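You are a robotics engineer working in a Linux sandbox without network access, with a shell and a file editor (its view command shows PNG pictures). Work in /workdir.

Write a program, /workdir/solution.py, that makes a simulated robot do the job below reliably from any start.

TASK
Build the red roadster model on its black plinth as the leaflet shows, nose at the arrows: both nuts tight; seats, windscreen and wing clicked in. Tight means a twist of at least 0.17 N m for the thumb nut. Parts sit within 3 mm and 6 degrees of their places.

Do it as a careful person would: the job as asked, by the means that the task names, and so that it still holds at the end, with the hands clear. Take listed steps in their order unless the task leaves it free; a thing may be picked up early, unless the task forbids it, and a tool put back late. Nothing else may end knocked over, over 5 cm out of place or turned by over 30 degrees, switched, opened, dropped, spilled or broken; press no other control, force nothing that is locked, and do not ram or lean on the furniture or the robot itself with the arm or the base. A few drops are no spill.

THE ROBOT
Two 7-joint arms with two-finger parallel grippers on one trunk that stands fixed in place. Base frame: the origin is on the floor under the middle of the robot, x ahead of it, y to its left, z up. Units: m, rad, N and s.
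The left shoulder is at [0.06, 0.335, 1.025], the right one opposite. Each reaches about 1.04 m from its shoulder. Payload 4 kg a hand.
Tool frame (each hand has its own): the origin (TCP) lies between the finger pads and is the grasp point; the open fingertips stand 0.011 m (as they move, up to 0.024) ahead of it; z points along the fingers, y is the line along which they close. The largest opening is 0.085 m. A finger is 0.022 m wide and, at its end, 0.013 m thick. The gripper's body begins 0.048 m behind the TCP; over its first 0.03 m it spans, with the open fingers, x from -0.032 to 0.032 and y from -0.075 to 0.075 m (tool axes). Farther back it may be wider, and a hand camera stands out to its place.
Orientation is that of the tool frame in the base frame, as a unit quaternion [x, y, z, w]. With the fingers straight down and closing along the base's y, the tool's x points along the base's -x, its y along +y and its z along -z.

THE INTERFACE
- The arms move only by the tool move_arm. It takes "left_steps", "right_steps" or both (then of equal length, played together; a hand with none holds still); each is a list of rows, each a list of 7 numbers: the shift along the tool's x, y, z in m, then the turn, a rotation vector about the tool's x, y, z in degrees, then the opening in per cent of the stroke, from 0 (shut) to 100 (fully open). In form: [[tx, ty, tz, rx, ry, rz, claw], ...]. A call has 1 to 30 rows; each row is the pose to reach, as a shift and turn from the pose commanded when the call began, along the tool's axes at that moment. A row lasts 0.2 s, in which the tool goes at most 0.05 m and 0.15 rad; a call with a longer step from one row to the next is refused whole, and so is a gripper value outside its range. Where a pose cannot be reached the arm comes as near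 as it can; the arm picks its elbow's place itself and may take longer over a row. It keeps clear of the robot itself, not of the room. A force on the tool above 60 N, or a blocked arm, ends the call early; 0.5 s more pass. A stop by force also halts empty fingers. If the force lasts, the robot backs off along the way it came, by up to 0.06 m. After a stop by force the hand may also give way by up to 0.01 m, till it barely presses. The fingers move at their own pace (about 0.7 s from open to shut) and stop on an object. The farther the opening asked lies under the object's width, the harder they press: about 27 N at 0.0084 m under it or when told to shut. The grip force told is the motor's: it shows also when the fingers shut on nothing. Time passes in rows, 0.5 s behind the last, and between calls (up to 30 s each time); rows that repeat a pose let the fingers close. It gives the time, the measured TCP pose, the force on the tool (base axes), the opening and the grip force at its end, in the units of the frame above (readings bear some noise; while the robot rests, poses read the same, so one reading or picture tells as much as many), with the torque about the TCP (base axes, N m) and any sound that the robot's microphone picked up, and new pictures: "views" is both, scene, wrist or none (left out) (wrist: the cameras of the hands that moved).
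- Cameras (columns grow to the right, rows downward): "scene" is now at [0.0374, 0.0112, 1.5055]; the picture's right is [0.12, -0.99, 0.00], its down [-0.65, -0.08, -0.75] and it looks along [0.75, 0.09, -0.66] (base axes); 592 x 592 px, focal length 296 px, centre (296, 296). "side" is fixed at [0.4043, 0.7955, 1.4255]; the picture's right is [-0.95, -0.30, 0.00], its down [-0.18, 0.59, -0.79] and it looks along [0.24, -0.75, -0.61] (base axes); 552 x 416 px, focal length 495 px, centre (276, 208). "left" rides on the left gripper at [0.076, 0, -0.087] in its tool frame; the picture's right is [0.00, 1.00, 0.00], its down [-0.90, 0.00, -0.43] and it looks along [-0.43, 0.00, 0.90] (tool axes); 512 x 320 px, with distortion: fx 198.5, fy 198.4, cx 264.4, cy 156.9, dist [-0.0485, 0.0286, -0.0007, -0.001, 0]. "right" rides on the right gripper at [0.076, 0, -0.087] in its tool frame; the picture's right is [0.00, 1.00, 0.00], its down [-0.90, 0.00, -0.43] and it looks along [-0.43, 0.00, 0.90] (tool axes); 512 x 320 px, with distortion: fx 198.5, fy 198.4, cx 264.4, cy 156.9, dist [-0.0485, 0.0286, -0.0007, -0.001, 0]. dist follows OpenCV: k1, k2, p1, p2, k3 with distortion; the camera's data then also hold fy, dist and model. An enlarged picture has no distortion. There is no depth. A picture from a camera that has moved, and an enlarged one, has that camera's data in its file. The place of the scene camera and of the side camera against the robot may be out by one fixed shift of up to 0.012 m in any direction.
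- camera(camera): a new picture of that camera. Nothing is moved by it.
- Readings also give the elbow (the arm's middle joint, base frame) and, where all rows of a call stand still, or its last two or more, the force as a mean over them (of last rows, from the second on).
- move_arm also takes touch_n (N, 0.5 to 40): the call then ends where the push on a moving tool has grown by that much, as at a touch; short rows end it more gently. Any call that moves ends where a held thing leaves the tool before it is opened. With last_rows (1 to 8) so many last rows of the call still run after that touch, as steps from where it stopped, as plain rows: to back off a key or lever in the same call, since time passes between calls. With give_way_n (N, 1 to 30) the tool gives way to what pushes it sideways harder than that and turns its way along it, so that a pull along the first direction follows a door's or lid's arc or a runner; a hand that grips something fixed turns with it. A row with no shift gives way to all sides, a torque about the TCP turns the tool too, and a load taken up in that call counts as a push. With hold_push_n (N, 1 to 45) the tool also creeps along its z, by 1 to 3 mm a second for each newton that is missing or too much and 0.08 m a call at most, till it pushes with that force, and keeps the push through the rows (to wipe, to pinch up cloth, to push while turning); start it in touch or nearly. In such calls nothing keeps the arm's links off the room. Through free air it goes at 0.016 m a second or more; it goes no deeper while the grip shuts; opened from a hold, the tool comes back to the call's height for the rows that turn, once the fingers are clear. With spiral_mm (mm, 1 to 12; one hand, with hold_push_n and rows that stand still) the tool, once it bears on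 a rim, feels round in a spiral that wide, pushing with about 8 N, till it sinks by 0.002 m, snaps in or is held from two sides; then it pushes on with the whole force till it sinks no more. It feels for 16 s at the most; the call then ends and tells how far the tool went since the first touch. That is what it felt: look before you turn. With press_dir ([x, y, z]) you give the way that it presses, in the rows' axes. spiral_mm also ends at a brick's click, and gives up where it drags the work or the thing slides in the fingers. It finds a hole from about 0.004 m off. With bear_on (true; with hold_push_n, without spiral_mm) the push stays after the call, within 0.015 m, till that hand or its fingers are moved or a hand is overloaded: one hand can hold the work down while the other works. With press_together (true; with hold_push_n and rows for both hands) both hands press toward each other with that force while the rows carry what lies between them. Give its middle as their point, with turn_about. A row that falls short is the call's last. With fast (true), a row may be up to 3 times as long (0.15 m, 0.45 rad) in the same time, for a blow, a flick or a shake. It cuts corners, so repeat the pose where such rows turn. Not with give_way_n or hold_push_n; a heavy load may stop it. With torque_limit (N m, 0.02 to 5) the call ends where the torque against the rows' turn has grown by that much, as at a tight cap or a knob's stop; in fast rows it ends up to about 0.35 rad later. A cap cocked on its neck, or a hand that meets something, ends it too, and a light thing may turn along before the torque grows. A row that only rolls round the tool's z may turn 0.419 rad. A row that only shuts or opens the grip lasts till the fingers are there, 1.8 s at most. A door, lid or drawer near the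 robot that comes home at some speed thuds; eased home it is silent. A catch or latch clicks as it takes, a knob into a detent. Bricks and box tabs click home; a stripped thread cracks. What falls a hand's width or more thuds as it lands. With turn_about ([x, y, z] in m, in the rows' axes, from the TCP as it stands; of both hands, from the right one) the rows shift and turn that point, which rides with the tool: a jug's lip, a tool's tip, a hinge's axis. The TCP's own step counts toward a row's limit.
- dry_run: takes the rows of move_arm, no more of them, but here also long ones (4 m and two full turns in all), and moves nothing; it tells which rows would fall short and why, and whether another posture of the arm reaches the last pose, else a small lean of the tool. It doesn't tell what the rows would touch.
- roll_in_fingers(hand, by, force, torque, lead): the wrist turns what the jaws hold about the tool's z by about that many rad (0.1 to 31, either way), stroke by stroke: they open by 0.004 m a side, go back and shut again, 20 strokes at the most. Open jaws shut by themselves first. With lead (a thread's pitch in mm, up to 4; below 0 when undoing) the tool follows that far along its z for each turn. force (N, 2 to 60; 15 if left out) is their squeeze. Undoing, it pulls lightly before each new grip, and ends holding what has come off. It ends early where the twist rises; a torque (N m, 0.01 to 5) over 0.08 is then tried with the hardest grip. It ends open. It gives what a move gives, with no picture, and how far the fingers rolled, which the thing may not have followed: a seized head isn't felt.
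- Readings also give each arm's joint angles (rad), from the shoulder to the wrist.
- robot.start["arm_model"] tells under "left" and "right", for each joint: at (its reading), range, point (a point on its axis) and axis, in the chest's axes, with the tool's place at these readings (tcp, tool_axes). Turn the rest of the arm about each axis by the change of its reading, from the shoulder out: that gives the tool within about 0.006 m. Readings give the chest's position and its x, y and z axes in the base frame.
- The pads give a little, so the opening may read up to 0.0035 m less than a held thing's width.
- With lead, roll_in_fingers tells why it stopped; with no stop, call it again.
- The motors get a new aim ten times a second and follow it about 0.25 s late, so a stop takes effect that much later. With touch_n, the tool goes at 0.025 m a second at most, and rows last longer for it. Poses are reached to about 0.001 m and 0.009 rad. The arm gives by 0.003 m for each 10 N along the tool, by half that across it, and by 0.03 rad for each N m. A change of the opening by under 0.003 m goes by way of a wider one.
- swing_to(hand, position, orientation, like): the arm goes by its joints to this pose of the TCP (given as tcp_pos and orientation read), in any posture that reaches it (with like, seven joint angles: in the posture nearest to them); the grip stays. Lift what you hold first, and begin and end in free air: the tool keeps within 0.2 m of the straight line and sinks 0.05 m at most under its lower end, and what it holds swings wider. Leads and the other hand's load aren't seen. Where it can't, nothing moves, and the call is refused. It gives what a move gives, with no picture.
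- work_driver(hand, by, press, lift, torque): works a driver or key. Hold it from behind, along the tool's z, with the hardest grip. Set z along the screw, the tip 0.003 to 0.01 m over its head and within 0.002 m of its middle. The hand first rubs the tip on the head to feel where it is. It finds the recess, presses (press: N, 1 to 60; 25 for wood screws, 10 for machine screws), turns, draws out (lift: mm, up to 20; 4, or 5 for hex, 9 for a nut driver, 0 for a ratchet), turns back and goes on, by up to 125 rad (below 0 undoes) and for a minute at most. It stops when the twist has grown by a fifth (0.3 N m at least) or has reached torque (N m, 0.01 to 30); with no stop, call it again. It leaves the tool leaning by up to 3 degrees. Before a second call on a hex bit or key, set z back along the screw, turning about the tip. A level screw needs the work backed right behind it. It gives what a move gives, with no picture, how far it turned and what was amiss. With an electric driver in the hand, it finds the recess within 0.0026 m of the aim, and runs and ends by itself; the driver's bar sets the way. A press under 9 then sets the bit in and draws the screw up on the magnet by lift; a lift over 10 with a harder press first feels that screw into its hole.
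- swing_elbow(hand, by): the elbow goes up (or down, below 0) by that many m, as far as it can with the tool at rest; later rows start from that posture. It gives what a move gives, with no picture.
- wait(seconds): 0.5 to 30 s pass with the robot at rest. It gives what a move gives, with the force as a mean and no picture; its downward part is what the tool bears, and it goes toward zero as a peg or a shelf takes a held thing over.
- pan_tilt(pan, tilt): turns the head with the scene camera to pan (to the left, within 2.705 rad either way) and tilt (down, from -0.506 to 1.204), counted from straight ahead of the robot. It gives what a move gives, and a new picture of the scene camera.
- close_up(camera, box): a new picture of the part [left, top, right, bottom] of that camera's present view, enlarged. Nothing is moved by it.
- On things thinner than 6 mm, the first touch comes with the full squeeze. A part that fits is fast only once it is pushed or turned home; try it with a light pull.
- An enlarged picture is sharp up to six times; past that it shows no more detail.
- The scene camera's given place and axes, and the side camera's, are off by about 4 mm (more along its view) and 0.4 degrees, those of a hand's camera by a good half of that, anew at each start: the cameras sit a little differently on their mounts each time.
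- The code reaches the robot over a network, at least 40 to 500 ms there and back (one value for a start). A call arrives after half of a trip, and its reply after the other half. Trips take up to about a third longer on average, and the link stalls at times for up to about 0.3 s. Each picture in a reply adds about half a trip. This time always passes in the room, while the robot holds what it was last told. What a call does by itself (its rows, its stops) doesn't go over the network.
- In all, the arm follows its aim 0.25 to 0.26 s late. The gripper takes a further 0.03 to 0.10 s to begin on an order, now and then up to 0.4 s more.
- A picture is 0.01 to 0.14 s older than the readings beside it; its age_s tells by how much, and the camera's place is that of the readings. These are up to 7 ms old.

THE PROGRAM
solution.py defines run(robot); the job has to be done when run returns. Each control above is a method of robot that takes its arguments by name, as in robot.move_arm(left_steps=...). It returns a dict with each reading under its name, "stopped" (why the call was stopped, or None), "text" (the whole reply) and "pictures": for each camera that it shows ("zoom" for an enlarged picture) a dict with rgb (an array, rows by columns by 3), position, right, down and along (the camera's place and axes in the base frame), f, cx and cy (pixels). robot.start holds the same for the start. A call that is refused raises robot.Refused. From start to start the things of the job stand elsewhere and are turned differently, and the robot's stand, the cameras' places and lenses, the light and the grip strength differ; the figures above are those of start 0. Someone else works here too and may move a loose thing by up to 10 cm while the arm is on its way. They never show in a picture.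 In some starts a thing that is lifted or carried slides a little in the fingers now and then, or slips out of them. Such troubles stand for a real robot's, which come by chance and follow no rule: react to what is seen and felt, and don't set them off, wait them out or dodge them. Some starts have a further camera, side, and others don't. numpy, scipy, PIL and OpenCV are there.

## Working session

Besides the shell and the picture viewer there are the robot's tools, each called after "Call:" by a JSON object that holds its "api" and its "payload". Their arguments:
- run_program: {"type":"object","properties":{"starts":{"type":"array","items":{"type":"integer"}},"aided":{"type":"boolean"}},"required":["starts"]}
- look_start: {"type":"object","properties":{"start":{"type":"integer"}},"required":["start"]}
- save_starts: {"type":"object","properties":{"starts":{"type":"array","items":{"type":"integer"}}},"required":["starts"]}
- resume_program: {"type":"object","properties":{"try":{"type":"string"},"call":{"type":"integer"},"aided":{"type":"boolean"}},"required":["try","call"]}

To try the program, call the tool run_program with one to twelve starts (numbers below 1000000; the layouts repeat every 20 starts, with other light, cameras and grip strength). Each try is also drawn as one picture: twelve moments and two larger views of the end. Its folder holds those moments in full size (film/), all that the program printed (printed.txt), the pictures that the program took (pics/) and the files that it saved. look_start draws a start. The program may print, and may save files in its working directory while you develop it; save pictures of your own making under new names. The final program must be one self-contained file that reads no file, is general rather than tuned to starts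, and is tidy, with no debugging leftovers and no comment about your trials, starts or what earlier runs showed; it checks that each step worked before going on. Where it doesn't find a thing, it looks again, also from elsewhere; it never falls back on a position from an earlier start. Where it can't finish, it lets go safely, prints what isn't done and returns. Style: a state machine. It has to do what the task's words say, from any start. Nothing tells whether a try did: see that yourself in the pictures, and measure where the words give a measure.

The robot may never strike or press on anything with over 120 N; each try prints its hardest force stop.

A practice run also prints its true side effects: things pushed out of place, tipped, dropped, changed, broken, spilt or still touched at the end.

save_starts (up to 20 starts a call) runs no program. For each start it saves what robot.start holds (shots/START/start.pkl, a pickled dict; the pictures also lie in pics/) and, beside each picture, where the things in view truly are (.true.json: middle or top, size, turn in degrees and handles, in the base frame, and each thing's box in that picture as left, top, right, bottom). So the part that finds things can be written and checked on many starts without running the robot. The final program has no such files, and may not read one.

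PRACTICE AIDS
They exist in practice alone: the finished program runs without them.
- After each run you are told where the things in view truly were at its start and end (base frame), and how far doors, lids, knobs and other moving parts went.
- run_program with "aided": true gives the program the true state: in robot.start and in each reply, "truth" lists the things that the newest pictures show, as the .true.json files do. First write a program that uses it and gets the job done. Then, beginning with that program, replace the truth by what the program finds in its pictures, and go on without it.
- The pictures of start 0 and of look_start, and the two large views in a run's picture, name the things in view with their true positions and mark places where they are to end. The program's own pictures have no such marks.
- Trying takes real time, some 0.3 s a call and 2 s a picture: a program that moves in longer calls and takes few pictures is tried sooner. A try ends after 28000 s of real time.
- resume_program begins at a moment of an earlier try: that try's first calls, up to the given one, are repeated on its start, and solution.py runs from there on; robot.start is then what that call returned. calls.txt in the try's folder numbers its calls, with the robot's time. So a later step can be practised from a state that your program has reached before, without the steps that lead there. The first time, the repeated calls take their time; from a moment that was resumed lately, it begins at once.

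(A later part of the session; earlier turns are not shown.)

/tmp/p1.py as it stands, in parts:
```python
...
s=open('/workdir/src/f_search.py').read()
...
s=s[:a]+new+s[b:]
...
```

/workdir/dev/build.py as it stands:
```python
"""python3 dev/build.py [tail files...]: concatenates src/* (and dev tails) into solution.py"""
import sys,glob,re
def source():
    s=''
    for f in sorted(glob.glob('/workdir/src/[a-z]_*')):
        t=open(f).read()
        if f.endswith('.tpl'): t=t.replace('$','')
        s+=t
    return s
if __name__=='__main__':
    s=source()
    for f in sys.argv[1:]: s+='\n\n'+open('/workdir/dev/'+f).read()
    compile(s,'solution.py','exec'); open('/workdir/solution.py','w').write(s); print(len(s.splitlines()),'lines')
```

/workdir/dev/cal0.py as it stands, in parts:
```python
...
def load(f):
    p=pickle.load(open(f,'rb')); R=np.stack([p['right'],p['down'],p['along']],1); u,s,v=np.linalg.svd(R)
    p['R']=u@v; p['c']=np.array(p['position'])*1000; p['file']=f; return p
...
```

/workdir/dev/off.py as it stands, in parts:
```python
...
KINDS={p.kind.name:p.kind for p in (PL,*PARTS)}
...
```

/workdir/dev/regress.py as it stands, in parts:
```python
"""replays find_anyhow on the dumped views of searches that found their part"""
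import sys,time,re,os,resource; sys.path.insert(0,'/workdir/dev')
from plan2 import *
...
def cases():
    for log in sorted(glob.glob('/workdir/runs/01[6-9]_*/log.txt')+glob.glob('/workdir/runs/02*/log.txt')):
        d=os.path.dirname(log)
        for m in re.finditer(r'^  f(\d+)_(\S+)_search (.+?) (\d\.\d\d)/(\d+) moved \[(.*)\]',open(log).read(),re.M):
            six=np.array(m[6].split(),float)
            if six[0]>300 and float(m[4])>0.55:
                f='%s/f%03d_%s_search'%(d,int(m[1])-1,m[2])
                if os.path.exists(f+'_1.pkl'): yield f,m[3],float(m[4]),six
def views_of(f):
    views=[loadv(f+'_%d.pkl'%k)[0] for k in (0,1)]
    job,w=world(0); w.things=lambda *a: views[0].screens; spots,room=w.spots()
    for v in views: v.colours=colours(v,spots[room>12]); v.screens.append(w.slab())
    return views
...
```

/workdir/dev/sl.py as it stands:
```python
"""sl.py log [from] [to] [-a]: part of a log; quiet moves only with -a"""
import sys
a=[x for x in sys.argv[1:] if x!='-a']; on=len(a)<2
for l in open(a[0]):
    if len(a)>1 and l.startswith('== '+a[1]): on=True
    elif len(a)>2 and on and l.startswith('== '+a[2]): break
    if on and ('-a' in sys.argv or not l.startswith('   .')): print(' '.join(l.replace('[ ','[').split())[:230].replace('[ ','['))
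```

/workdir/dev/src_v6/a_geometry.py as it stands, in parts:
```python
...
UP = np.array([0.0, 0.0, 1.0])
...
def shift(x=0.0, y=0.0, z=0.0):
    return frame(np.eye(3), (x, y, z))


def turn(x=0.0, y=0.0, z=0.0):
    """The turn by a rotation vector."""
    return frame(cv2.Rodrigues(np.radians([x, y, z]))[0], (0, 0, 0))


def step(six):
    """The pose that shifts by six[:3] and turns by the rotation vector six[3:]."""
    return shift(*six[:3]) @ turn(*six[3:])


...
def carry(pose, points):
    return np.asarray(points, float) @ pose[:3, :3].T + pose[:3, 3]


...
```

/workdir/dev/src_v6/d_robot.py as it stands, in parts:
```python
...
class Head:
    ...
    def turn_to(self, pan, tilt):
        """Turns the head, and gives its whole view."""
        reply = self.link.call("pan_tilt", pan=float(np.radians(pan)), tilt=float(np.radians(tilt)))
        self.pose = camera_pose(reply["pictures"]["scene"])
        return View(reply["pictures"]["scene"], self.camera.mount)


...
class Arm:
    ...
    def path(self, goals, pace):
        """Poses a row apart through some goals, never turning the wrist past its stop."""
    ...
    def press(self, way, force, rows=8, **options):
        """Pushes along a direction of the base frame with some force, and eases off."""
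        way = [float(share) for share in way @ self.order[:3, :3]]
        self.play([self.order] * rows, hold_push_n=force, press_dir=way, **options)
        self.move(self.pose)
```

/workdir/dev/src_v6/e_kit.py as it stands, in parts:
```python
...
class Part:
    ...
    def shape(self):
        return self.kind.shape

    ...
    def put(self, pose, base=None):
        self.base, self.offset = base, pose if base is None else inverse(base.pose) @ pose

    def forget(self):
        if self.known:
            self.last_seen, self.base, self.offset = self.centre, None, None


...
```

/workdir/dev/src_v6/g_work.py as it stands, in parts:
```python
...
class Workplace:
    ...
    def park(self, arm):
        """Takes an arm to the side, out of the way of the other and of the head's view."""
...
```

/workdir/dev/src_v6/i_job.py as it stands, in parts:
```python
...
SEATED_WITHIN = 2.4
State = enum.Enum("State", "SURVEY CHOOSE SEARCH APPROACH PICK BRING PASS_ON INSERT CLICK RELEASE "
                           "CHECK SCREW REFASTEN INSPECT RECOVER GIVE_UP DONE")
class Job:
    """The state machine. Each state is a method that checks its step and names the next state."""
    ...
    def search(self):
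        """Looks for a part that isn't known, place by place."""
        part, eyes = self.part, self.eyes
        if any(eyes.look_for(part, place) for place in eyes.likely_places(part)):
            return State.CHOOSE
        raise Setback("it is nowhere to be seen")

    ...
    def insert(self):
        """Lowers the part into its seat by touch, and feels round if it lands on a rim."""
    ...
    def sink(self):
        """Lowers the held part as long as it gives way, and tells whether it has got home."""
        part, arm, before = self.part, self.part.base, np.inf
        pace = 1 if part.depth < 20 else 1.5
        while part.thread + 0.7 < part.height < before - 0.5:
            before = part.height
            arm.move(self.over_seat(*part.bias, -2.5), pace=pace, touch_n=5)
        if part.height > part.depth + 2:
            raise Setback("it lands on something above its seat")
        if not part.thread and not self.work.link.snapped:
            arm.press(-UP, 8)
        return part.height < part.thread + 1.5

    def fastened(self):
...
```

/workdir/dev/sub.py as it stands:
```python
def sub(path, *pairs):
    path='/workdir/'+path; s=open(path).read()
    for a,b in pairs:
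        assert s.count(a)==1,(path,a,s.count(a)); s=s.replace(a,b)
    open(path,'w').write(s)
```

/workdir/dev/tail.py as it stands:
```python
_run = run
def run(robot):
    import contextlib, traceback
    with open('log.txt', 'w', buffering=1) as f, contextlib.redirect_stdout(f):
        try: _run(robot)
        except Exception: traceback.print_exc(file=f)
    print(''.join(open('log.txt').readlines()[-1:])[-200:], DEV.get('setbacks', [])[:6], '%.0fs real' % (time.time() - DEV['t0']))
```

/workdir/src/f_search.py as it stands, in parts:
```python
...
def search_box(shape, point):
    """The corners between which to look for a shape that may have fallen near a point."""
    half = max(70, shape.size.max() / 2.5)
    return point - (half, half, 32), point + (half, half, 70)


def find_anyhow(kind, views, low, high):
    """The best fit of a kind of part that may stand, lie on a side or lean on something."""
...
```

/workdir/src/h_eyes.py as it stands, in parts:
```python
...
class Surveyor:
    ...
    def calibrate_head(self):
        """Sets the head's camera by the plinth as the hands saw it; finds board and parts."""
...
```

```bash
cd /workdir; python3 - <<'E'
import glob,re
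for log in sorted(glob.glob('runs/01[6-9]*/log.txt')+glob.glob('runs/02*/log.txt')):
    L=open(log).read().splitlines(); part=''
    for i,l in enumerate(L):
        if l.startswith('== '): part=l[3:].split(' ->')[0]
        if 'spiral_mm' in l:
            g=lambda s:(re.search(r'gap \[(.*?)\]',s) or [0,'?'])[1].split()[:3]
            nxt=next((x for x in L[i:] if x.startswith(' > ')),'')
            j=L.index(nxt,i) if nxt else i
            print(log[5:17],part,'before',g(L[i-1]),'after',g(l),'end',g(L[j-1]),nxt.split()[1] if nxt else '', l[l.find('hand):')+6:][:70] if 'hand):' in l else '')
E
```

```text
016_start100 bonnet before ['-0.77', '-0.97', '17.85'] after ['-0.28', '-0.64', '16.7'] end ['-0.24', '-1.24', '16.82'] release 
016_start100 bonnet before ['-0.7', '0.58', '17.79'] after ['0.49', '-3.01', '0.04'] end ['0.49', '-3.11', '0.04'] release  it sank and bears again, or is held from two sides; the commanded pos
016_start100 left flank before ['-1.12', '0.27', '2.91'] after ['-1.03', '0.37', '1.27'] end ['-1.54', '0.21', '1.18'] release  it sank and bears again, or is held from two sides; the commanded pos
016_start100 left flank before ['?'] after ['1.71', '0.72', '6.28'] end ['1.51', '0.64', '6.13'] release  it sank and bears again, or is held from two sides; the commanded pos
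016_start100 left flank before ['-0.92', '0.33', '4.19'] after ['-0.87', '0.64', '2.33'] end ['-0.88', '0.42', '2.37'] release  it sank and bears again, or is held from two sides; the commanded pos
016_start100 left flank before ['-0.37', '0.47', '8.75'] after ['-0.32', '2.84', '5.31'] end ['-0.25', '2.59', '4.73'] release  it sank and bears again, or is held from two sides; the commanded pos
016_start100 left flank before ['-0.82', '0.46', '7.19'] after ['-2.93', '0.43', '5.07'] end ['-2.67', '0.28', '4.94'] release  it sank and bears again, or is held from two sides; the commanded pos
016_start100 left flank before ['-1.', '0.34', '5.19'] after ['-1.6', '0.3', '3.77'] end ['-1.59', '0.09', '3.71'] release  it sank and bears again, or is held from two sides; the commanded pos
016_start100 left flank before ['-1.06', '0.43', '3.58'] after ['-1.57', '0.94', '3.47'] end ['-1.18', '1.18', '2.3'] release 
016_start100 left flank before ['-0.63', '0.6', '4.66'] after ['?'] end ['-0.21', '2.36', '0.26'] release  it sank and bears again, or is held from two sides; the commanded pos
016_start100 left flank before ['-0.51', '0.41', '6.05'] after ['?'] end ['-0.76', '0.52', '-0.28'] release  it sank and bears again, or is held from two sides; the commanded pos
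016_start101 left flank before ['?'] after ['?'] end ['?'] release  it sank and bears again, or is held from two sides; the commanded pos
016_start102 bonnet before ['-0.42', '-1.05', '17.47'] after ['2.45', '2.57', '-0.22'] end ['2.45', '2.07', '-0.32'] release  it sank and bears again, or is held from two sides; the commanded pos
016_start102 left flank before ['?'] after ['?'] end ['?'] release  it sank and bears again, or is held from two sides; the commanded pos
016_start102 right flank before ['-0.08', '-0.58', '5.39'] after ['-0.8', '-0.68', '2.39'] end ['-0.8', '-0.6', '2.37'] release  it sank and bears again, or is held from two sides; the commanded pos
016_start102 right flank before ['-1.16', '-0.51', '2.83'] after ['-0.64', '-1.68', '0.11'] end ['-0.58', '-1.74', '0.04'] release  it sank and bears again, or is held from two sides; the commanded pos
016_start103 dashboard before ['0.87', '-1.11', '20.58'] after ['-1.49', '0.22', '-0.22'] end ['-1.09', '-0.89', '-0.32'] release  it sank and bears again, or is held from two sides; the commanded pos
016_start104 rear deck before ['-0.4', '-0.17', '23.96'] after ['2.62', '2.84', '0.07'] end ['2.63', '3.', '0.16'] release 
016_start105 left flank before ['0.59', '2.19', '24.16'] after ['?'] end ['?'] release  it sank and bears again, or is held from two sides; the commanded pos
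016_start105 windscreen before ['?'] after ['-5.97', '-0.7', '21.09'] end ['-5.15', '-1.24', '20.96'] click  it sank and bears again, or is held from two sides; the commanded pos
016_start106 centre console before ['1.24', '-0.63', '6.52'] after ['0.38', '0.85', '-0.15'] end ['0.54', '0.21', '-0.25'] release  it sank and bears again, or is held from two sides; the commanded pos
016_start106 bonnet before ['-0.53', '-0.45', '17.14'] after ['1.84', '1.32', '13.88'] end ['1.84', '0.85', '12.78'] release 
016_start106 left flank before ['-0.08', '1.5', '19.59'] after ['-0.79', '1.49', '10.5'] end ['-1.11', '1.21', '10.6'] release  it sank and bears again, or is held from two sides; the commanded pos
016_start107 bonnet before ['-0.2', '0.63', '20.89'] after ['0.36', '-0.09', '18.41'] end ['0.14', '-0.73', '18.15'] release 
016_start107 left flank before ['?'] after ['?'] end ['?'] release  it sank and bears again, or is held from two sides; the commanded pos
016_start107 left flank before ['?'] after ['?'] end ['-1.92', '0.72', '8.25'] release  it sank and bears again, or is held from two sides; the commanded pos
016_start107 left flank before ['?'] after ['1.39', '4.86', '4.19'] end ['-0.79', '2.45', '4.01'] release  it sank and bears again, or is held from two sides; the commanded pos
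017_start108 roll hoop before ['0.5', '-0.71', '3.47'] after ['1.57', '4.72', '0.36'] end ['1.42', '4.39', '0.31'] release  it sank and bears again, or is held from two sides; the commanded pos
017_start113 right flank before ['0.55', '0.05', '2.58'] after ['-2.61', '-0.65', '-0.05'] end ['-2.36', '-0.53', '0.12'] release 
017_start113 roll hoop before ['-0.01', '-0.36', '5.66'] after ['0.92', '0.86', '-0.53'] end ['0.65', '0.52', '-0.54'] release  it sank and bears again, or is held from two sides; the commanded pos
017_start114 rear nut before ['0.55', '-0.41', '10.24'] after ['-1.86', '0.48', '1.24'] end ['-1.87', '0.53', '1.24'] release 
017_start114 wing before ['0.29', '0.22', '1.7'] after ['1.15', '3.2', '0.81'] end ['1.22', '3.09', '0.81'] click 
017_start115 bonnet before ['?'] after ['0.08', '1.4', '-0.47'] end ['0.08', '1.13', '-0.47'] release  it sank and bears again, or is held from two sides; the commanded pos
019_start121 bonnet before ['0.08', '-0.57', '16.95'] after ['1.72', '0.99', '-0.52'] end ['1.99', '0.82', '-0.39'] release 
020_start127 left seat before ['-0.23', '-0.04', '2.8'] after ['-4.41', '-0.33', '2.14'] end ['-4.51', '-0.28', '2.14'] click 
020_start137 bonnet before ['-0.36', '0.23', '18.15'] after ['-0.95', '0.15', '-0.25'] end ['-0.88', '-0.16', '-0.12'] release 
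020_start141 roll hoop before ['-0.24', '-0.42', '1.96'] after ['1.3', '2.02', '2.81'] end ['0.88', '1.63', '2.15'] release  it sank and bears again, or is held from two sides; the commanded pos
020_start141 roll hoop before ['0.17', '-0.15', '1.65'] after ['1.15', '2.78', '2.34'] end ['0.71', '2.21', '1.7'] release  it sank and bears again, or is held from two sides; the commanded pos
020_start141 roll hoop before ['-0.55', '0.38', '1.5'] after ['-1.62', '-2.83', '0.72'] end ['-1.66', '-2.43', '1.31'] release  it sank and bears again, or is held from two sides; the commanded pos
```

```bash
cd /workdir; python3 dev/sl.py runs/020_start127/log.txt "left seat" "right seat"; python3 dev/sl.py runs/020_start137/log.txt "bonnet" "rear deck"
```

```text
== left seat -> APPROACH 1596s real
grasp right cost 0.29 (-10, 0, 29) play 10.0 cant 0 lean [-0. 0. 0.] [-0. -0. 0.]
> approach #231 0s 1596s real
f041_left_seat_approach seat 0.88/265 moved [-0.14 -0.16 -0.12 0.1 -0.01 0.61]
f042_left_seat_approach seat 0.36/220 moved [-0.51 -0.21 0.14 0.16 -0.65 0.18]
> pick #234 0s 1614s real
#236 r touch_n=6 [558.2 -194.8 799.8] F [0.4 -0.2 -0.6] M [-0.03, 0.02, 0.0] open 38.7
#238 r touch_n=20 [559.3 -195.4 824.2] F [0. 0.7 -0.8] M [0.03, 0.04, 0.02] open 29.1
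> bring #238 665s 1630s real
f043_left_seat_bring seat 0.88/462 moved [-0.14 -0.01 0.12 0.45 0.18 0.61]
f044_left_seat_bring seat 0.88/458 moved [-0.04 -0.06 0.15 -0.02 0.25 0.02]
car moved [-0.01 0.06 -0.07] vs target [-0.04 -0.69 39.77 0.52 0.02 -0.32] off 0.9 mean 0.84 low []
> insert #244 0s 1660s real
#246 r touch_n=5 [572.2 12.6 831.3] F [0.3 1.2 0.7] M [0.1, -0.02, 0.0] open 28.9 gap [1.59 0.26 8.9 0.03 -0.14 -0.32]
#247 r touch_n=5 [572.7 11.1 826. ] F [1.1 -1.3 0.7] M [0.18, 0.04, -0.04] open 28.9 gap [0.24 -0.27 3.63 0.03 -0.31 -0.48] heard: snap stopped in row 9 (right hand): TOUCH
#248 r touch_n=5 [572.8 11.2 825.5] F [-0.1 0.2 0.5] M [0.15, 0.04, -0.02] open 28.9 gap [-0.18 -0.37 3.03 -0.05 0.26 0.01] stopped in row 7 (right hand): TOUCH
#249 r touch_n=5 [572.3 11.3 825.3] F [0.8 0.7 0.8] M [0.13, 0.03, -0.1] open 28.9 gap [-0.23 -0.04 2.8 -0.22 0.42 -0.16] stopped in row 6 (right hand): TOUCH
#250 r hold_push_n=12 spiral_mm=3 [572.4 7.5 824.7] F [0. -0.5 7.2] M [0.02, 0.06, -0.31] open 28.9 gap [-4.41 -0.33 2.14 -0.46 0.83 0.17] the right tool went since the first touch: [0.0, -0.0038, -0.0007]
#251 r [572.4 7.5 824.6] F [2. -1. 3.9] M [-0.03, -0.07, -0.01] open 28.9 gap [-4.41 -0.33 2.04 -0.46 0.83 0.17]
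#252 r touch_n=5 [572.5 7.4 824.7] F [2.5 1.1 2. ] M [-0.01, -0.04, -0.07] open 28.9 gap [-4.51 -0.28 2.14 -0.3 0.83 0.17] stopped in row 4 (right hand): TOUCH
> click #252 725s 1838s real
> release #253 727s 1845s real
#255 r touch_n=8 [571.6 6.3 858.7] F [-0.1 -0.5 0.2] M [0.01, -0.01, -0.03] open 33.4
> check #257 739s 1863s real
f045_left_seat_check seat 0.85/579 moved [0.53 0.51 -1.83 0.36 -0.48 -0.04]
f046_left_seat_check seat 0.85/579 moved [0.08 -0.08 0.04 0.07 -0.13 -0.13]
car moved [-1.95 0.31 -0.02] vs target [-0.21 -0.15 0.21 0.1 0.12 -0.35] off 0.3 mean 0.77 low []
== left seat -> CHOOSE 1876s real
== bonnet -> APPROACH 1348s real
grasp left cost 0.30 (-10, 0, 4) play 10.0 cant 0 lean [-0. -0. 0.] [-0. -0. 0.]
> approach #303 557s 1348s real
f054_bonnet_approach bonnet 0.87/388 moved [0.47 -0.37 -0.64 0.12 0.08 -0.06]
f055_bonnet_approach bonnet 0.38/339 moved [0.42 -0.43 -0.18 -0.01 0.14 -0.3 ]
> pick #306 0s 1354s real
#308 l touch_n=6 [564.1 284.1 772.1] F [0.2 0.1 0.1] M [0.03, -0.03, 0.0] open 66.5
#309 l touch_n=6 [564.1 284.1 772.1] F [0.5 0.1 0.6] M [0.0, -0.03, 0.0] open 66.5
#311 l touch_n=20 [563.9 283.9 795.9] F [0.5 0.2 -1.4] M [-0.01, 0.02, 0.0] open 56.3
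> bring #311 572s 1374s real
f056_bonnet_bring bonnet 0.72/646 moved [0.72 -0.14 0.88 0.31 0.52 0.08]
f057_bonnet_bring bonnet 0.81/662 moved [0.34 0.24 0.31 0.26 -0.42 0.18]
car moved [-0.31 -0.09 -0.26] vs target [2.1 1.6 56.17 -0.09 -0. -0.29] off 2.8 mean 0.80 low []
> insert #321 0s 1397s real
#323 l touch_n=5 [595.4 124.6 858.1] F [0. 0.6 -1.6] M [0.01, 0.03, 0.02] open 56.3
#324 l touch_n=5 [595.4 124.6 855. ] F [-0.5 0.8 0.3] M [-0.07, -0.01, 0.02] open 56.3 stopped in row 6 (left hand): TOUCH
#325 l touch_n=5 [595.7 124.5 855. ] F [-0.3 0.3 0.6] M [-0.03, -0.03, 0.0] open 56.3 stopped in row 4 (left hand): TOUCH
#326 l hold_push_n=8 [596.3 124.1 833.5] F [3.3 0.6 0.7] M [-0.03, -0.02, 0.05] open 56.3 gap [-0.36 0.23 18.25 -0.01 0.08 -0.12]
#328 l hold_push_n=12 spiral_mm=3 [596.6 123.2 814.9] F [-2.6 0.9 8.8] M [-0.26, -0.07, -0.09] open 56.3 gap [-0.95 0.15 -0.25 0.15 -0.57 0.52] the left tool went since the first touch: [0.0007, -0.0008, -0.0001]
#329 l [596.8 123.2 815. ] F [-0.4 0.3 5.8] M [-0.19, -0.07, 0.1] open 56.3 gap [-0.95 -0.06 -0.15 0.47 -0.57 -0.37]
#330 l hold_push_n=8 [596.9 123.2 815. ] F [-1.5 0.4 7. ] M [-0.22, -0.09, 0.07] open 56.3 gap [-0.95 -0.16 -0.15 0.47 -0.57 -0.37]
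#331 l [596.9 123.2 815. ] F [0. 0.3 4.8] M [-0.22, -0.1, 0.04] open 56.3 gap [-0.88 -0.16 -0.12 0.47 -0.73 -0.37]
> release #331 617s 1533s real
f058_bonnet_release bonnet 0.75/430 moved [0.78 -0.15 0.3 0.43 1.68 0.15]
f059_bonnet_release bonnet 0.76/438 moved [0.69 0.1 0.36 -0.07 -0.82 0.18]
car moved [-0.93 0.8 -0.22] vs target [0.04 -0.81 -0.31 -0.31 0.18 -0.29] off 0.6 mean 0.83 low []
#337 l touch_n=8 [597.6 122.7 848.6] F [-0.2 0.9 0.2] M [-0.01, 0.01, 0.0] open 61.1
> check #339 628s 1567s real
f060_bonnet_check bonnet 0.79/639 moved [-0.61 0.35 0.16 -0.45 0.05 -0.04]
f061_bonnet_check bonnet 0.80/642 moved [0.21 0.13 -0.02 0.16 -0.11 -0.01]
car moved [-0.21 0.07 0.08] vs target [-0.19 -0.53 -0.11 -0.4 0.06 -0.35] off 0.5 mean 0.83 low []
== bonnet -> CHOOSE 1575s real
```

```bash
cd /workdir; python3 - <<'E'
import sys; sys.path.insert(0,'/workdir/dev')
from sub import sub
sub('src/i_job.py',
('''        part, arm, before = self.part, self.part.base, np.inf
''','''        part, arm, link, before = self.part, self.part.base, self.work.link, np.inf
'''),
('''        if not part.thread and not self.work.link.snapped:
            arm.press(-UP, 8)
        return part.height < part.thread + 1.5
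''','''        if not part.thread and not link.snapped:
            arm.press(-UP, 8)
        return link.snapped or part.height < part.thread + SEATED_WITHIN
'''))
E
cat > /tmp/mem.py <<'E'
import sys,tracemalloc; sys.path.insert(0,'/workdir/dev')
from regress import *
f,kind,score,six=next(c for c in cases() if re.search(sys.argv[1],c[0]))
tracemalloc.start()
def mem(t): print(t,'now %d peak %d'%tuple(x>>20 for x in tracemalloc.get_traced_memory()),'rss',resource.getrusage(resource.RUSAGE_SELF).ru_maxrss>>10,flush=True); tracemalloc.reset_peak()
views=views_of(f); mem('views %s'%[v.rgb.shape for v in views])
for name in ('carve','scan','distinct'):
    def wrap(fn,name=name):
        def g(*a):
            mem('before '+name); r=fn(*a); mem(name); return r
        return g
    setattr(off,name,wrap(getattr(off,name)))
k=KINDS[kind]; truth=step(six); c=carry(truth,k.shape.centre)
low,high=search_box(k.shape,np.r_[c[:2],768.]); b=off.find_anyhow(k,views,low,high); mem('end')
E
python3 /tmp/mem.py 018_start203/f005
```

```text
views [(923, 1461, 3), (923, 1461, 3)] now 72 peak 117 rss 215
before scan now 72 peak 73 rss 215
before carve now 73 peak 74 rss 215
carve now 80 peak 100 rss 217
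before distinct now 146 peak 157 rss 258
distinct now 146 peak 147 rss 258
scan now 145 peak 146 rss 258
end now 145 peak 162 rss 267
```

```bash
cd /workdir; grep -n "   plinth \[" runs/019_start127/log.txt; python3 dev/sl.py runs/019_start127/log.txt "roll hoop" -a | head -32; grep -n -m1 -B3 -A3 "^57[0-9] " runs/019_start127/calls.txt; ls dev/old | head -30
```

```text
17:   plinth [596.65  39.16 759.2    0.     0.    90.  ] [array([ 6.16, -0.6 , -3.59,  0.16,  0.01, -0.08]), array([ 2.  , -0.53,  0.69, -0.06, -0.03,  0.25])]
== roll hoop -> APPROACH 2807s real
grasp left cost 0.13 (0, 23.5, -14) play 10.0 cant 0 lean [-0. -0. 0.] [-0. 0. 0.]
> approach #549 0s 2807s real
.#550 r [455.8 -463.6 1025.1] F [-0.1 0.4 0. ] M [-0.03, 0.0, -0.01] open 85.5 J[-41, 19, -30, 91, 10, 73, 90]
.#551 l [686.3 409.6 847.8] F [0.3 -0.1 0.1] M [0.01, -0.02, 0.01] open 85.2 J[-23, 60, 16, 72, -70, 78, 131]
.#554 l [721.8 290.3 848.5] F [0.3 -0.9 -0.3] M [0.0, -0.01, 0.0] open 85.2 J[19, 64, 48, 48, -42, 82, 15]
f114_roll_hoop_approach roll hoop 0.69/283 moved [-0.29 -1.08 -0.04 0.09 0.03 -0.17]
> pick #555 0s 2829s real
.#556 l [723.5 289.2 848.9] F [0.3 0.6 -0.3] M [0.0, -0.01, -0.01] open 15.3 J[19, 64, 48, 47, -42, 82, 15]
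#557 l touch_n=6 [723.3 288.3 795.3] F [0.4 -1.1 0.1] M [0.01, 0.05, 0.01] open 15.3
.#558 l [723.4 288.8 795.5] F [0.2 1.1 0.8] M [0.02, -0.01, -0.02] open 4.7 J[19, 67, 48, 50, -44, 76, 17]
#559 l touch_n=20 [723.4 288.7 819.9] F [0.4 0.4 -0.6] M [-0.01, 0.01, 0.02] open 4.7
> bring #559 1512s 2837s real
#560 l [690.7 220.9 904.9] F [0.2 -2.8 0.2] M [0.29, -0.02, 0.02] open 0.0 stopped in row 10 (left hand): the held thing left the tool; the commanded pose is now the measured one
roll hoop: it has left the fingers
> recover #560 1514s 2840s real
.#561 l [691.6 223.6 904.4] F [-0.3 0.6 0.3] M [-0.01, 0.0, -0.01] open 4.0 J[27, 58, 50, 51, -41, 85, 10]
#562 l touch_n=8 [691.3 223.3 940. ] F [1. 0. -0.5] M [-0.02, -0.02, -0.01] open 4.0
.#563 l [690.8 221.1 960.3] F [1. -0.3 0. ] M [-0.03, -0.01, -0.04] open 4.0 J[25, 55, 50, 44, -39, 92, 7]
.#564 l [690.8 221.1 960. ] F [0.3 0.3 -0.3] M [0.0, 0.0, 0.01] open 85.3 J[25, 55, 50, 44, -39, 92, 7]
== roll hoop -> SEARCH 2844s real
> search #564 1521s 2844s real
.#565 l [459.4 467.4 1023.8] F [-0.7 -0.3 -0.1] M [-0.01, -0.02, -0.01] open 85.3 J[7, 18, 36, 92, -11, 73, 111]
stock: missing ['roll hoop'] changed []
.#572 l [662.3 229.7 916.9] F [0.4 0.4 0.5] M [0.0, 0.01, -0.04] open 85.3 J[33, 42, 44, 81, -37, 56, 27]
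.#577 l [597.5 289.3 848.1] F [0.7 0.2 -0.6] M [0.0, -0.01, -0.03] open 85.3 J[-2, 42, 17, 129, -126, 56, 162]
f115_roll_hoop_search roll hoop 0.00/0 moved [0. 0. 0. -0. 0. 0.]
f116_roll_hoop_search roll hoop 0.00/0 moved [0. 0. 0. 0. 0. 0.]
.#582 l [795.4 215.8 905.4] F [0.2 0.5 0.2] M [0.01, 0.01, 0.02] open 85.3 J[30, 57, 53, 61, -54, 58, 29]
.#587 l [783. 305.7 846.9] F [-0.1 0.4 0. ] M [0.01, -0.03, -0.02] open 85.3 J[-7, 59, 19, 77, -89, 61, 123]
f117_roll_hoop_search roll hoop 0.00/0 moved [0. 0. 0. -0. 0. 0.]
f118_roll_hoop_search roll hoop 0.52/348 moved [900.17 173.3 765.02 2.32 -15.33 3.32]
567-567 1524.6 s close_up
568-568 1525.0 s close_up
569-569 1529.2 s close_up
570:570 1529.6 s close_up
571-571 1529.9 s close_up
572-572 1536.7 s move_arm
573-573 1536.9 s close_up
b_parts.tpl
```

```bash
cd /workdir; cat > dev/resume.py <<'E'
# ---- development only: picks the job up in the middle of an earlier try
import re
RESUME = dict(log='/workdir/runs/019_start127/log.txt', lost='roll hoop', last_seen=(690.7, 240, 880))
def _resumed_survey(self):
    w = self.work; text = open(RESUME['log']).read()
    nums = [float(x) for x in re.findall(r'-?\d+\.\d*', re.search(r'^   plinth \[.*', text, re.M)[0])]
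    w.plinth.put(step(np.array(nums[:6])))
    for arm, x in zip(w.arms, (nums[6:12], nums[12:18])): arm.camera.mount.x = np.array(x); w.park(arm)
    at = lambda x, y: shift(x, y, w.board) @ turn(z=90)
    spots = {'windscreen': (732.9, -238.7), 'wing': (733, -315.65), 'roll hoop': (746.3, 289.5)}
    for p in w.parts:
        if p.name == RESUME['lost']: break
        p.put(p.target, p.host); p.tight = True; w.link.catches += p.clicks
    for q in w.parts:
        if q.kind.stand and (q.known or q is p): w.stands[q.kind] = at(*spots[q.name])
    w.head.turn_to(0, 45); self.eyes.calibrate_head(); p.forget(); p.last_seen = np.array(RESUME['last_seen'], float)
    return State.CHOOSE
Job.survey = _resumed_survey
_run0 = run
def run(robot):
    base = pickle.load(open('/workdir/shots/0/start.pkl', 'rb')); s = dict(robot.start); pics = {}
    for c in ('left', 'right', 'scene'):
        r = robot.camera(camera=c); pics.update(r['pictures']); s.update(r)
    s['pictures'] = pics
    for k in base: s.setdefault(k, base[k])
    class R:
        start, Refused = s, robot.Refused
        def __getattr__(self, k): return getattr(robot, k)
    _run0(R())
E
python3 dev/build.py log.py resume.py tail.py
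```

```text
2619 lines
```

Call:
{"api": "resume_program", "payload": {"try": "019_start127", "call": 565}}

```text
start 127: the program ran to its end; ended at 1941 s after 245 calls; force stops 0; side effects: none; picture: runs/021_start127/film.png
truly, at the start (base frame, m): model floor pan middle [0.743, 0.04, 0.764], turned -90.0 degrees; model wheel set middle [0.606, 0.394, 0.77], turned -90.0 degrees; model wheel set middle [0.766, 0.394, 0.77], turned -90.0 degrees; model centre console middle [0.629, -0.21, 0.761], turned -90.0 degrees; model dashboard middle [0.733, -0.176, 0.769], turned -90.0 degrees; model bonnet middle [0.563, 0.29, 0.763], turned -90.0 degrees; model rear deck middle [0.656, 0.29, 0.763], turned -90.0 degrees; left model flank middle [0.836, 0.208, 0.773], turned -90.0 degrees; right model flank middle [0.838, -0.128, 0.773], turned -90.0 degrees; model roll hoop middle [0.746, 0.29, 0.768], turned -90.0 degrees; model seat middle [0.559, -0.185, 0.774], turned -90.0 degrees; model seat middle [0.559, -0.253, 0.774], turned -90.0 degrees; thumb nut middle [0.556, -0.32, 0.753], turned -90.0 degrees; thumb nut middle [0.618, -0.32, 0.753], turned -90.0 degrees; model windscreen middle [0.733, -0.246, 0.766], turned -90.0 degrees; model rear wing middle [0.733, -0.315, 0.765], turned -90.0 degrees
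truly, at the end (base frame, m): model floor pan middle [0.597, 0.04, 0.782], turned -90.0 degrees; model wheel set middle [0.596, 0.132, 0.782], turned -90.0 degrees; model wheel set middle [0.598, -0.048, 0.782], turned -90.0 degrees; model centre console middle [0.597, 0.033, 0.783], turned -90.0 degrees; model dashboard middle [0.596, 0.063, 0.791], turned -90.0 degrees; model bonnet middle [0.597, 0.13, 0.806], turned -90.0 degrees; model rear deck middle [0.597, -0.053, 0.806], turned -90.0 degrees; left model flank middle [0.551, 0.04, 0.795], turned -90.0 degrees; right model flank middle [0.838, -0.128, 0.773], turned -90.0 degrees; model roll hoop middle [0.611, 0.397, 0.767], turned -179.0 degrees; model seat middle [0.621, 0.021, 0.797], turned -90.0 degrees; model seat middle [0.573, 0.021, 0.798], turned -89.0 degrees; thumb nut middle [0.556, -0.32, 0.753], turned -90.0 degrees; thumb nut middle [0.618, -0.322, 0.753], turned -90.0 degrees; model windscreen middle [0.733, -0.247, 0.766], turned -90.0 degrees; model rear wing middle [0.733, -0.315, 0.765], turned -90.0 degrees
Not done: roll hoop
 ["roll hoop/pick: the fingers don't hold it", 'roll hoop/recover: stopped in row 1 (right hand): the held thing left the tool;', "roll hoop/pick: the fingers don't hold it", 'roll hoop/recover: stopped in row 1 (right hand): the held thing left the tool;', "roll hoop/approach: it isn't where it was", "roll hoop/approach: it isn't where it was"] 3497s real
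```

```bash
cd /workdir; python3 dev/sl.py runs/021_start127/log.txt -a | cut -c1-210 | head -150
```

```text
.#1 r [457. -464. 1026.] F [-0.7 -0.7 -0.1] M [-0.02, 0.0, 0.03] open 85.2 J[-47, 21, -40, 90, 14, 75, 85]
f001_ 141.48000000000002 0.84/546 moved [-2.48 -0.87 4.28 -0. 0. 0.36]
stock: missing [] changed [('roll hoop', [745.0, 289.0, 767.0], 90)]
== roll hoop -> SEARCH 661s real
> search #14 0s 661s real
stock: missing [] changed [('roll hoop', [745.0, 289.0, 767.0], 90)]
strays [[752.0, -257.0], [777.0, -323.0], [556.0, -321.0], [617.0, -323.0], [795.0, 299.0]]
.#19 l [692.3 291.7 913.8] F [-0.1 0. -0.4] M [-0.04, -0.02, 0.06] open 85.4 J[27, 47, 48, 75, -41, 60, 28]
.#24 l [621.2 343.1 843.7] F [0.8 -0.4 0.1] M [0.01, 0.01, 0.0] open 85.4 J[-2, 45, 25, 126, -125, 59, 156]
f002_roll_hoop_search roll hoop 0.00/0 moved [0. 0. 0. 0. 0. 0.]
f003_roll_hoop_search roll hoop 0.65/305 moved [767.27 284.22 778.27 -59.6 58.63 -75.03]
== roll hoop -> APPROACH 724s real
grasp left cost -0.62 (0, 23.5, -14) play 10.0 cant 0.0 lean [-0. 1. 0.] [0. 75. -0.]
> approach #28 0s 724s real
.#29 l [736.9 232.3 923.1] F [0.7 -0.6 -0.7] M [-0.02, 0.02, -0.01] open 85.4 J[32, 66, 54, 34, -22, 88, 99]
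.#32 l [750.4 285.2 869.2] F [-0.2 0.5 0.9] M [0.0, 0.02, -0.03] open 85.4 J[14, 69, 54, 28, -49, 94, 8]
f004_roll_hoop_approach roll hoop 0.58/320 moved [-0.27 -2.31 -0.61 0.07 0.34 -1.07]
> pick #34 0s 745s real
.#35 l [748.1 284.4 869.5] F [-0.2 -0.2 0.2] M [-0.04, 0.01, 0.01] open 14.4 J[15, 69, 54, 30, -48, 93, 10]
#36 l touch_n=6 [746.2 284.1 813.6] F [-0.6 0.8 0. ] M [-0.04, 0.01, -0.07] open 14.4
.#37 l [746.3 284.1 813.8] F [0.7 -0.5 0.9] M [-0.02, 0.02, 0.0] open 5.1 J[17, 71, 52, 37, -48, 86, 12]
#38 l touch_n=20 [746.1 284.6 839.1] F [0. -0.2 -0.1] M [-0.02, -0.01, 0.05] open 5.0
> bring #38 1253s 753s real
> pass_on #38 1253s 753s real
.#39 l [618.1 67.8 967.9] F [0.3 -0.5 -0.3] M [0.01, 0.02, 0.03] open 5.0 J[20, 44, 27, 76, -63, 78, 113]
.#40 r [421.6 -73. 1006.1] F [-0.9 0.6 -0.1] M [0.06, 0.01, 0.01] open 85.2 J[14, 5, -27, 118, 17, 30, -109]
.#45 r [457. -464.8 1025.3] F [0.5 -0.1 -0.5] M [0.0, 0.02, -0.01] open 85.2 J[-31, 17, -16, 90, 5, 73, 94]
.#46 r [616.5 -74.6 1054.4] F [-0.8 0.8 0. ] M [0.01, -0.01, 0.02] open 85.2 J[-8, 40, -30, 63, -18, 71, 80]
.#47 r [618.5 -32.8 993.3] F [0. 0.4 -0.7] M [-0.03, 0.07, 0.0] open 85.2 J[-4, 44, -30, 68, -17, 61, 80]
f005_roll_hoop_pass_on roll hoop 0.58/456 moved [5.74 -0.01 -0.83 0.62 -13.32 -0.02]
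> pick #48 0s 785s real
.#49 r [618.4 -45.2 978.4] F [0.5 -0.6 1.2] M [0.01, 0.01, 0.02] open 14.4 J[-15, 50, -39, 76, -26, 55, 95]
#50 r touch_n=6 [617.6 -0.1 942.8] F [0.6 -0.5 1.1] M [-0.01, -0.04, 0.0] open 14.4
.#51 r [617.6 -0.5 942.7] F [0.5 -1.4 0.6] M [-0.01, -0.01, -0.02] open 0.0 J[-11, 53, -39, 76, -26, 48, 95]
roll hoop: the fingers don't hold it
> recover #51 1294s 791s real
#52 r [617.4 -0.5 943.3] F [-0.7 0.5 -0.1] M [-0.02, -0.01, 0.04] open 3.9 stopped in row 1 (right hand): the held thing left the tool; the commanded pose is now the measured one
roll hoop: stopped in row 1 (right hand): the held thing left the tool; the commanded pose is now the measured one
> recover #52 1295s 792s real
.#53 r [617.4 -0.5 943.3] F [0.4 0.2 -1.1] M [0.04, 0.01, 0.02] open 8.0 J[-11, 53, -39, 76, -26, 48, 95]
#54 r touch_n=8 [617.7 -26.9 965.1] F [0.4 -0.5 0. ] M [0.02, 0.01, -0.01] open 8.0
.#55 r [618.3 -44.5 978.2] F [0.6 -0.2 0.2] M [0.0, 0.01, -0.01] open 8.0 J[-15, 50, -39, 76, -26, 55, 94]
.#56 r [618.4 -44.3 978.1] F [-0.2 0.4 0.7] M [0.0, -0.05, 0.04] open 84.6 J[-15, 50, -39, 76, -26, 55, 94]
#57 l touch_n=20 [618.5 69. 993.2] F [0.3 -0.7 0.8] M [0.05, -0.01, -0.01] open 5.0
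> bring #57 1304s 797s real
> pass_on #57 1304s 797s real
.#58 r [454.7 -465. 1025.4] F [0.7 -0.5 -0.5] M [0.0, -0.03, -0.03] open 84.6 J[-34, 17, -20, 91, 6, 73, 93]
.#59 l [619.1 71.4 968.2] F [-0.6 0.6 -0.6] M [-0.03, 0.03, 0.02] open 5.0 J[15, 45, 23, 77, -67, 81, 117]
.#60 r [462.1 -123.1 1012.4] F [0.6 0.1 -0.3] M [0.01, 0.01, -0.03] open 84.6 J[-20, 10, -43, 114, -11, 34, 118]
.#65 r [456.2 -463. 1024.6] F [-0.6 -0.7 0.4] M [-0.01, 0.0, 0.01] open 84.6 J[-32, 17, -18, 91, 6, 72, 93]
.#66 r [621.2 -89.3 1044.4] F [0.4 0.5 0.6] M [-0.01, 0.0, -0.01] open 84.6 J[-14, 43, -34, 66, -22, 69, 86]
.#67 r [619.8 -36.5 990.2] F [0.2 -0.4 -0.3] M [0.0, -0.02, 0.0] open 84.6 J[-9, 47, -34, 70, -22, 59, 86]
f006_roll_hoop_pass_on roll hoop 0.54/463 moved [0.77 0.42 0.04 -0.03 -1.14 -0.29]
> pick #68 0s 822s real
.#69 r [619.6 -38.1 988.8] F [-0.2 -0.5 -0.3] M [0.01, 0.01, -0.02] open 14.4 J[-10, 47, -34, 71, -23, 59, 87]
#70 r touch_n=6 [619. 1.4 948.9] F [-0.4 0. 0.5] M [0.0, 0.01, -0.03] open 14.4
#71 r touch_n=6 [619.1 1.4 949.1] F [-1.1 0.2 0. ] M [0.0, 0.0, -0.02] open 14.4
.#72 r [619.1 1.3 949.1] F [0.4 0.2 0.4] M [-0.01, 0.02, 0.0] open 0.0 J[-6, 51, -34, 72, -23, 53, 87]
roll hoop: the fingers don't hold it
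> recover #72 1340s 827s real
#73 r [619.1 1.3 949.1] F [-0.2 -0.9 0.3] M [0.02, 0.03, 0.0] open 4.0 stopped in row 1 (right hand): the held thing left the tool; the commanded pose is now the measured one
roll hoop: stopped in row 1 (right hand): the held thing left the tool; the commanded pose is now the measured one
> recover #73 1342s 828s real
.#74 r [619.2 1.3 949.1] F [-0.3 0.4 0.2] M [0.0, 0.03, -0.02] open 8.1 J[-6, 51, -34, 72, -23, 53, 87]
#75 r touch_n=8 [619.2 -23. 974.3] F [-0.3 0. 0.1] M [-0.01, -0.04, 0.01] open 8.1
.#76 r [620.4 -38.1 988.1] F [-0.4 -0.3 -0.8] M [0.02, 0.02, -0.01] open 8.1 J[-10, 48, -35, 70, -22, 60, 87]
.#77 r [620.4 -38.1 987.9] F [-0.2 -0.6 0.5] M [0.01, 0.04, 0.01] open 85.2 J[-10, 48, -35, 70, -22, 60, 87]
#78 l touch_n=20 [619.2 71.2 992.6] F [0.4 0.5 -0.2] M [-0.02, 0.0, -0.02] open 5.0
.#79 r [456.6 -464. 1026.2] F [0.3 -0.4 -0.2] M [-0.04, 0.0, -0.02] open 85.2 J[-32, 17, -18, 90, 6, 73, 94]
.#80 l [612.5 368.8 858.5] F [0.2 -0.7 0.3] M [-0.01, 0.0, -0.02] open 5.0 J[-14, 61, 26, 66, -60, 96, 140]
#81 l touch_n=4 [612. 368.2 798.5] F [-0.2 -0.8 1. ] M [-0.04, 0.0, 0.0] open 5.0 stopped in row 18 (left hand): TOUCH
.#82 l [612. 367.4 798.6] F [0.1 0.3 -0.3] M [0.0, 0.0, 0.03] open 10.1 J[-15, 66, 25, 67, -61, 92, 144]
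#83 l touch_n=8 [612.5 393.3 820.9] F [0.7 1. 0. ] M [0.03, -0.03, -0.03] open 10.1
.#84 l [611.9 411. 834. ] F [0. 0.4 0.3] M [0.04, -0.01, 0.03] open 10.1 J[-19, 65, 25, 60, -59, 98, 141]
.#85 l [612.1 410.9 834.3] F [0.5 0.3 0.3] M [0.01, -0.05, 0.0] open 85.3 J[-19, 65, 25, 60, -59, 98, 141]
== roll hoop -> SEARCH 845s real
> search #85 1371s 845s real
.#86 l [460.5 464.8 1024.2] F [-0.4 0.3 0.5] M [0.04, 0.0, -0.01] open 85.3 J[17, 21, 50, 92, -17, 75, 116]
stock: missing ['roll hoop'] changed []
strays [[752.0, -257.0], [597.0, 673.0], [777.0, -323.0], [556.0, -321.0], [737.0, 699.0], [617.0, -323.0]]
.#91 l [557.5 335.1 915.9] F [0.3 -0.7 -0.6] M [0.01, 0.0, -0.01] open 85.3 J[41, 36, 63, 105, -46, 52, 42]
.#96 l [620.6 388. 915.1] F [-0.7 -0.2 -0.2] M [-0.01, -0.01, 0.02] open 85.3 J[5, 58, 59, 62, -63, 103, -36]
f007_roll_hoop_search roll hoop 0.00/0 moved [0. 0. 0. 0. 0. 0.]
f008_roll_hoop_search roll hoop 0.42/346 moved [538.59 400.29 815.76 12.46 35.47 -4.1 ]
.#101 l [459.3 464.3 1025.1] F [-0.8 -0.5 0. ] M [-0.02, -0.02, -0.02] open 85.3 J[9, 19, 38, 91, -12, 74, 111]
.#102 r [699.6 -262. 914.6] F [-0.5 0.4 0.3] M [0.05, -0.02, 0.01] open 85.2 J[5, 42, -1, 72, 1, 53, 0]
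.#107 r [617.3 -272.3 849.2] F [0.4 -0.1 -0.2] M [0.0, 0.01, -0.02] open 85.2 J[5, 41, 0, 133, 1, -48, 0]
f009_roll_hoop_search roll hoop 0.00/0 moved [0. 0. 0. 0. 0. 0.]
f010_roll_hoop_search roll hoop 0.54/335 moved [730.51 -262.52 784.74 5.65 2.94 -90.02]
== roll hoop -> APPROACH 1008s real
grasp right cost 0.29 (0, 23.5, -14) play 10.0 cant 0 lean [5. -7. 0.] [-0. -5. 0.]
> approach #111 0s 1008s real
.#112 r [716.2 -207.5 914.8] F [0. -1.1 -0.6] M [-0.01, 0.01, -0.03] open 85.2 J[26, 58, 11, 42, 17, 82, 84]
.#114 r [698.3 -268.8 850.7] F [-0.2 -0.1 -0.2] M [-0.02, 0.02, -0.01] open 85.2 J[11, 50, 17, 67, -22, 59, 10]
f011_roll_hoop_approach roll hoop 0.28/372 moved [-2.83 -1.09 -0.9 -0.09 2.27 -0.29]
roll hoop: it isn't where it was
> recover #115 0s 1024s real
== roll hoop -> SEARCH 1024s real
> search #115 0s 1024s real
.#116 r [456.6 -463. 1024.5] F [0. -0.1 -0.5] M [-0.03, 0.0, 0.02] open 85.2 J[-14, 16, 7, 91, -2, 72, 100]
stock: missing ['roll hoop'] changed []
strays [[752.0, -257.0], [597.0, 673.0], [777.0, -324.0], [556.0, -321.0], [737.0, 699.0], [617.0, -323.0]]
.#121 r [725.5 -322.9 917.1] F [0.4 -0.6 0.1] M [0.02, -0.02, -0.04] open 85.2 J[10, 45, 21, 66, -18, 57, 12]
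.#126 r [641.9 -326.2 846.8] F [0.2 -0.4 1.3] M [0.01, 0.02, 0.0] open 85.2 J[-18, 45, -25, 128, -13, -46, 23]
f012_roll_hoop_search roll hoop 0.00/0 moved [0. 0. 0. 0. 0. 0.]
f013_roll_hoop_search roll hoop 0.59/248 moved [760.71 -328.91 781.68 1.24 0.28 -89.97]
== roll hoop -> APPROACH 1461s real
grasp right cost 0.24 (0, 23.5, -14) play 10.0 cant 0 lean [1. -6. 0.] [-0. -5. 0.]
> approach #130 0s 1461s real
.#131 r [694.4 -445.9 843.3] F [-1.1 0.1 -0.7] M [0.01, -0.01, 0.0] open 85.2 J[-60, 85, -78, 67, 28, 56, 75]
.#134 r [729.3 -331.3 847.2] F [0.1 -0.7 -0.3] M [0.0, 0.02, 0.01] open 85.2 J[-14, 60, -35, 54, 32, 68, -16]
f014_roll_hoop_approach roll hoop 0.37/343 moved [0.09 -0.39 0.37 0.05 1.2 -0.39]
roll hoop: it isn't where it was
> recover #135 0s 1476s real
== roll hoop -> SEARCH 1476s real
> search #135 0s 1476s real
.#136 r [458.1 -465.9 1024.5] F [0.2 0.5 -0.3] M [-0.02, 0.02, -0.02] open 85.2 J[-62, 32, -69, 89, 30, 80, 70]
stock: missing ['roll hoop'] changed []
strays [[752.0, -257.0], [597.0, 673.0], [777.0, -324.0], [556.0, -321.0], [737.0, 699.0], [617.0, -323.0]]
.#141 r [503.6 -320.7 916.1] F [0.1 0. -0.1] M [0.03, 0.0, -0.04] open 85.2 J[-30, 24, -41, 112, 27, 38, -25]
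.#146 r [581.5 -272.3 914. ] F [0.4 -0.7 0.1] M [0.02, -0.04, 0.01] open 85.2 J[1, 55, -39, 60, 44, 98, 26]
f015_roll_hoop_search roll hoop 0.00/0 moved [0. 0. 0. 0. 0. 0.]
f016_roll_hoop_search roll hoop 0.42/301 moved [540.32 -328.53 868.28 -0.39 -0.33 148.41]
.#151 r [699.4 -264.2 914.4] F [0.5 -0.4 -0.1] M [0.01, 0.01, 0.02] open 85.2 J[-13, 48, -39, 70, 35, 59, -22]
.#156 r [620.3 -224.1 846.7] F [0. 0.2 -0.1] M [0.01, 0.0, -0.02] open 85.2 J[71, 65, 69, 125, 31, -28, -92]
f017_roll_hoop_search roll hoop 0.00/0 moved [0. 0. 0. 0. 0. 0.]
f018_roll_hoop_search roll hoop 0.30/388 moved [734.71 -260.32 788.69 -23.91 20.11 -96.03]
.#161 r [708.9 -329.1 915.3] F [0.2 0. -0.6] M [0.0, 0.0, -0.03] open 85.2 J[-19, 48, -39, 70, 35, 58, -21]
.#166 r [626.7 -330.4 848.2] F [0. 0. 0.3] M [0.0, -0.02, 0.0] open 85.2 J[31, 49, 44, 133, 25, -54, -41]
f019_roll_hoop_search roll hoop 0.00/0 moved [0. 0. 0. 0. 0. 0.]
f020_roll_hoop_search roll hoop 0.60/286 moved [730.1 -259.86 780.57 13.58 -21.19 88.29]
== roll hoop -> APPROACH 2299s real
grasp right cost 0.28 (0, 23.5, -14) play 10.0 cant 0 lean [22. -10. 0.] [-0. -5. 0.]
> approach #170 0s 2299s real
.#171 r [618.2 -180.4 844.7] F [1. 0. 0.6] M [0.0, -0.05, -0.02] open 85.2 J[78, 67, 65, 107, -20, 13, -60]
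.#174 r [694.4 -284. 839.6] F [-0.7 0.2 -0.4] M [-0.01, -0.01, 0.0] open 85.2 J[-10, 50, -6, 73, -24, 51, 19]
f021_roll_hoop_approach roll hoop 0.36/340 moved [1.47 12.72 -1.02 0.24 -2.6 0.55]
roll hoop: it isn't where it was
> recover #175 0s 2314s real
== roll hoop -> SEARCH 2314s real
> search #175 0s 2314s real
.#176 r [455.8 -462.5 1025.7] F [0.2 -0.1 -0.2] M [0.01, -0.02, -0.01] open 85.2 J[-30, 17, -15, 91, 4, 73, 94]
stock: missing ['roll hoop'] changed []
strays [[752.0, -257.0], [597.0, 673.0], [777.0, -324.0], [556.0, -321.0], [737.0, 699.0], [617.0, -323.0]]
.#181 r [503.3 -324.1 914.2] F [0.1 -0.5 -0.1] M [-0.02, -0.01, 0.01] open 85.2 J[-1, 19, -2, 113, 1, 34, 0]
.#186 r [581.9 -272.4 913.5] F [0. 0.2 -0.1] M [-0.03, 0.02, -0.02] open 85.2 J[13, 49, -8, 61, 23, 90, 38]
f022_roll_hoop_search roll hoop 0.00/0 moved [0. 0. 0. 0. 0. 0.]
f023_roll_hoop_search roll hoop 0.38/346 moved [554.02 -346.5 868.44 -3.92 7.06 89.4 ]
.#191 r [700. -263.8 914.8] F [-0.7 -0.1 0.3] M [0.01, 0.04, -0.02] open 85.2 J[4, 42, -4, 72, 3, 53, -1]
.#196 r [620.7 -225.4 846.6] F [0. 0.8 0.2] M [0.02, 0.0, -0.02] open 85.2 J[62, 54, 51, 125, -4, -25, -49]
```

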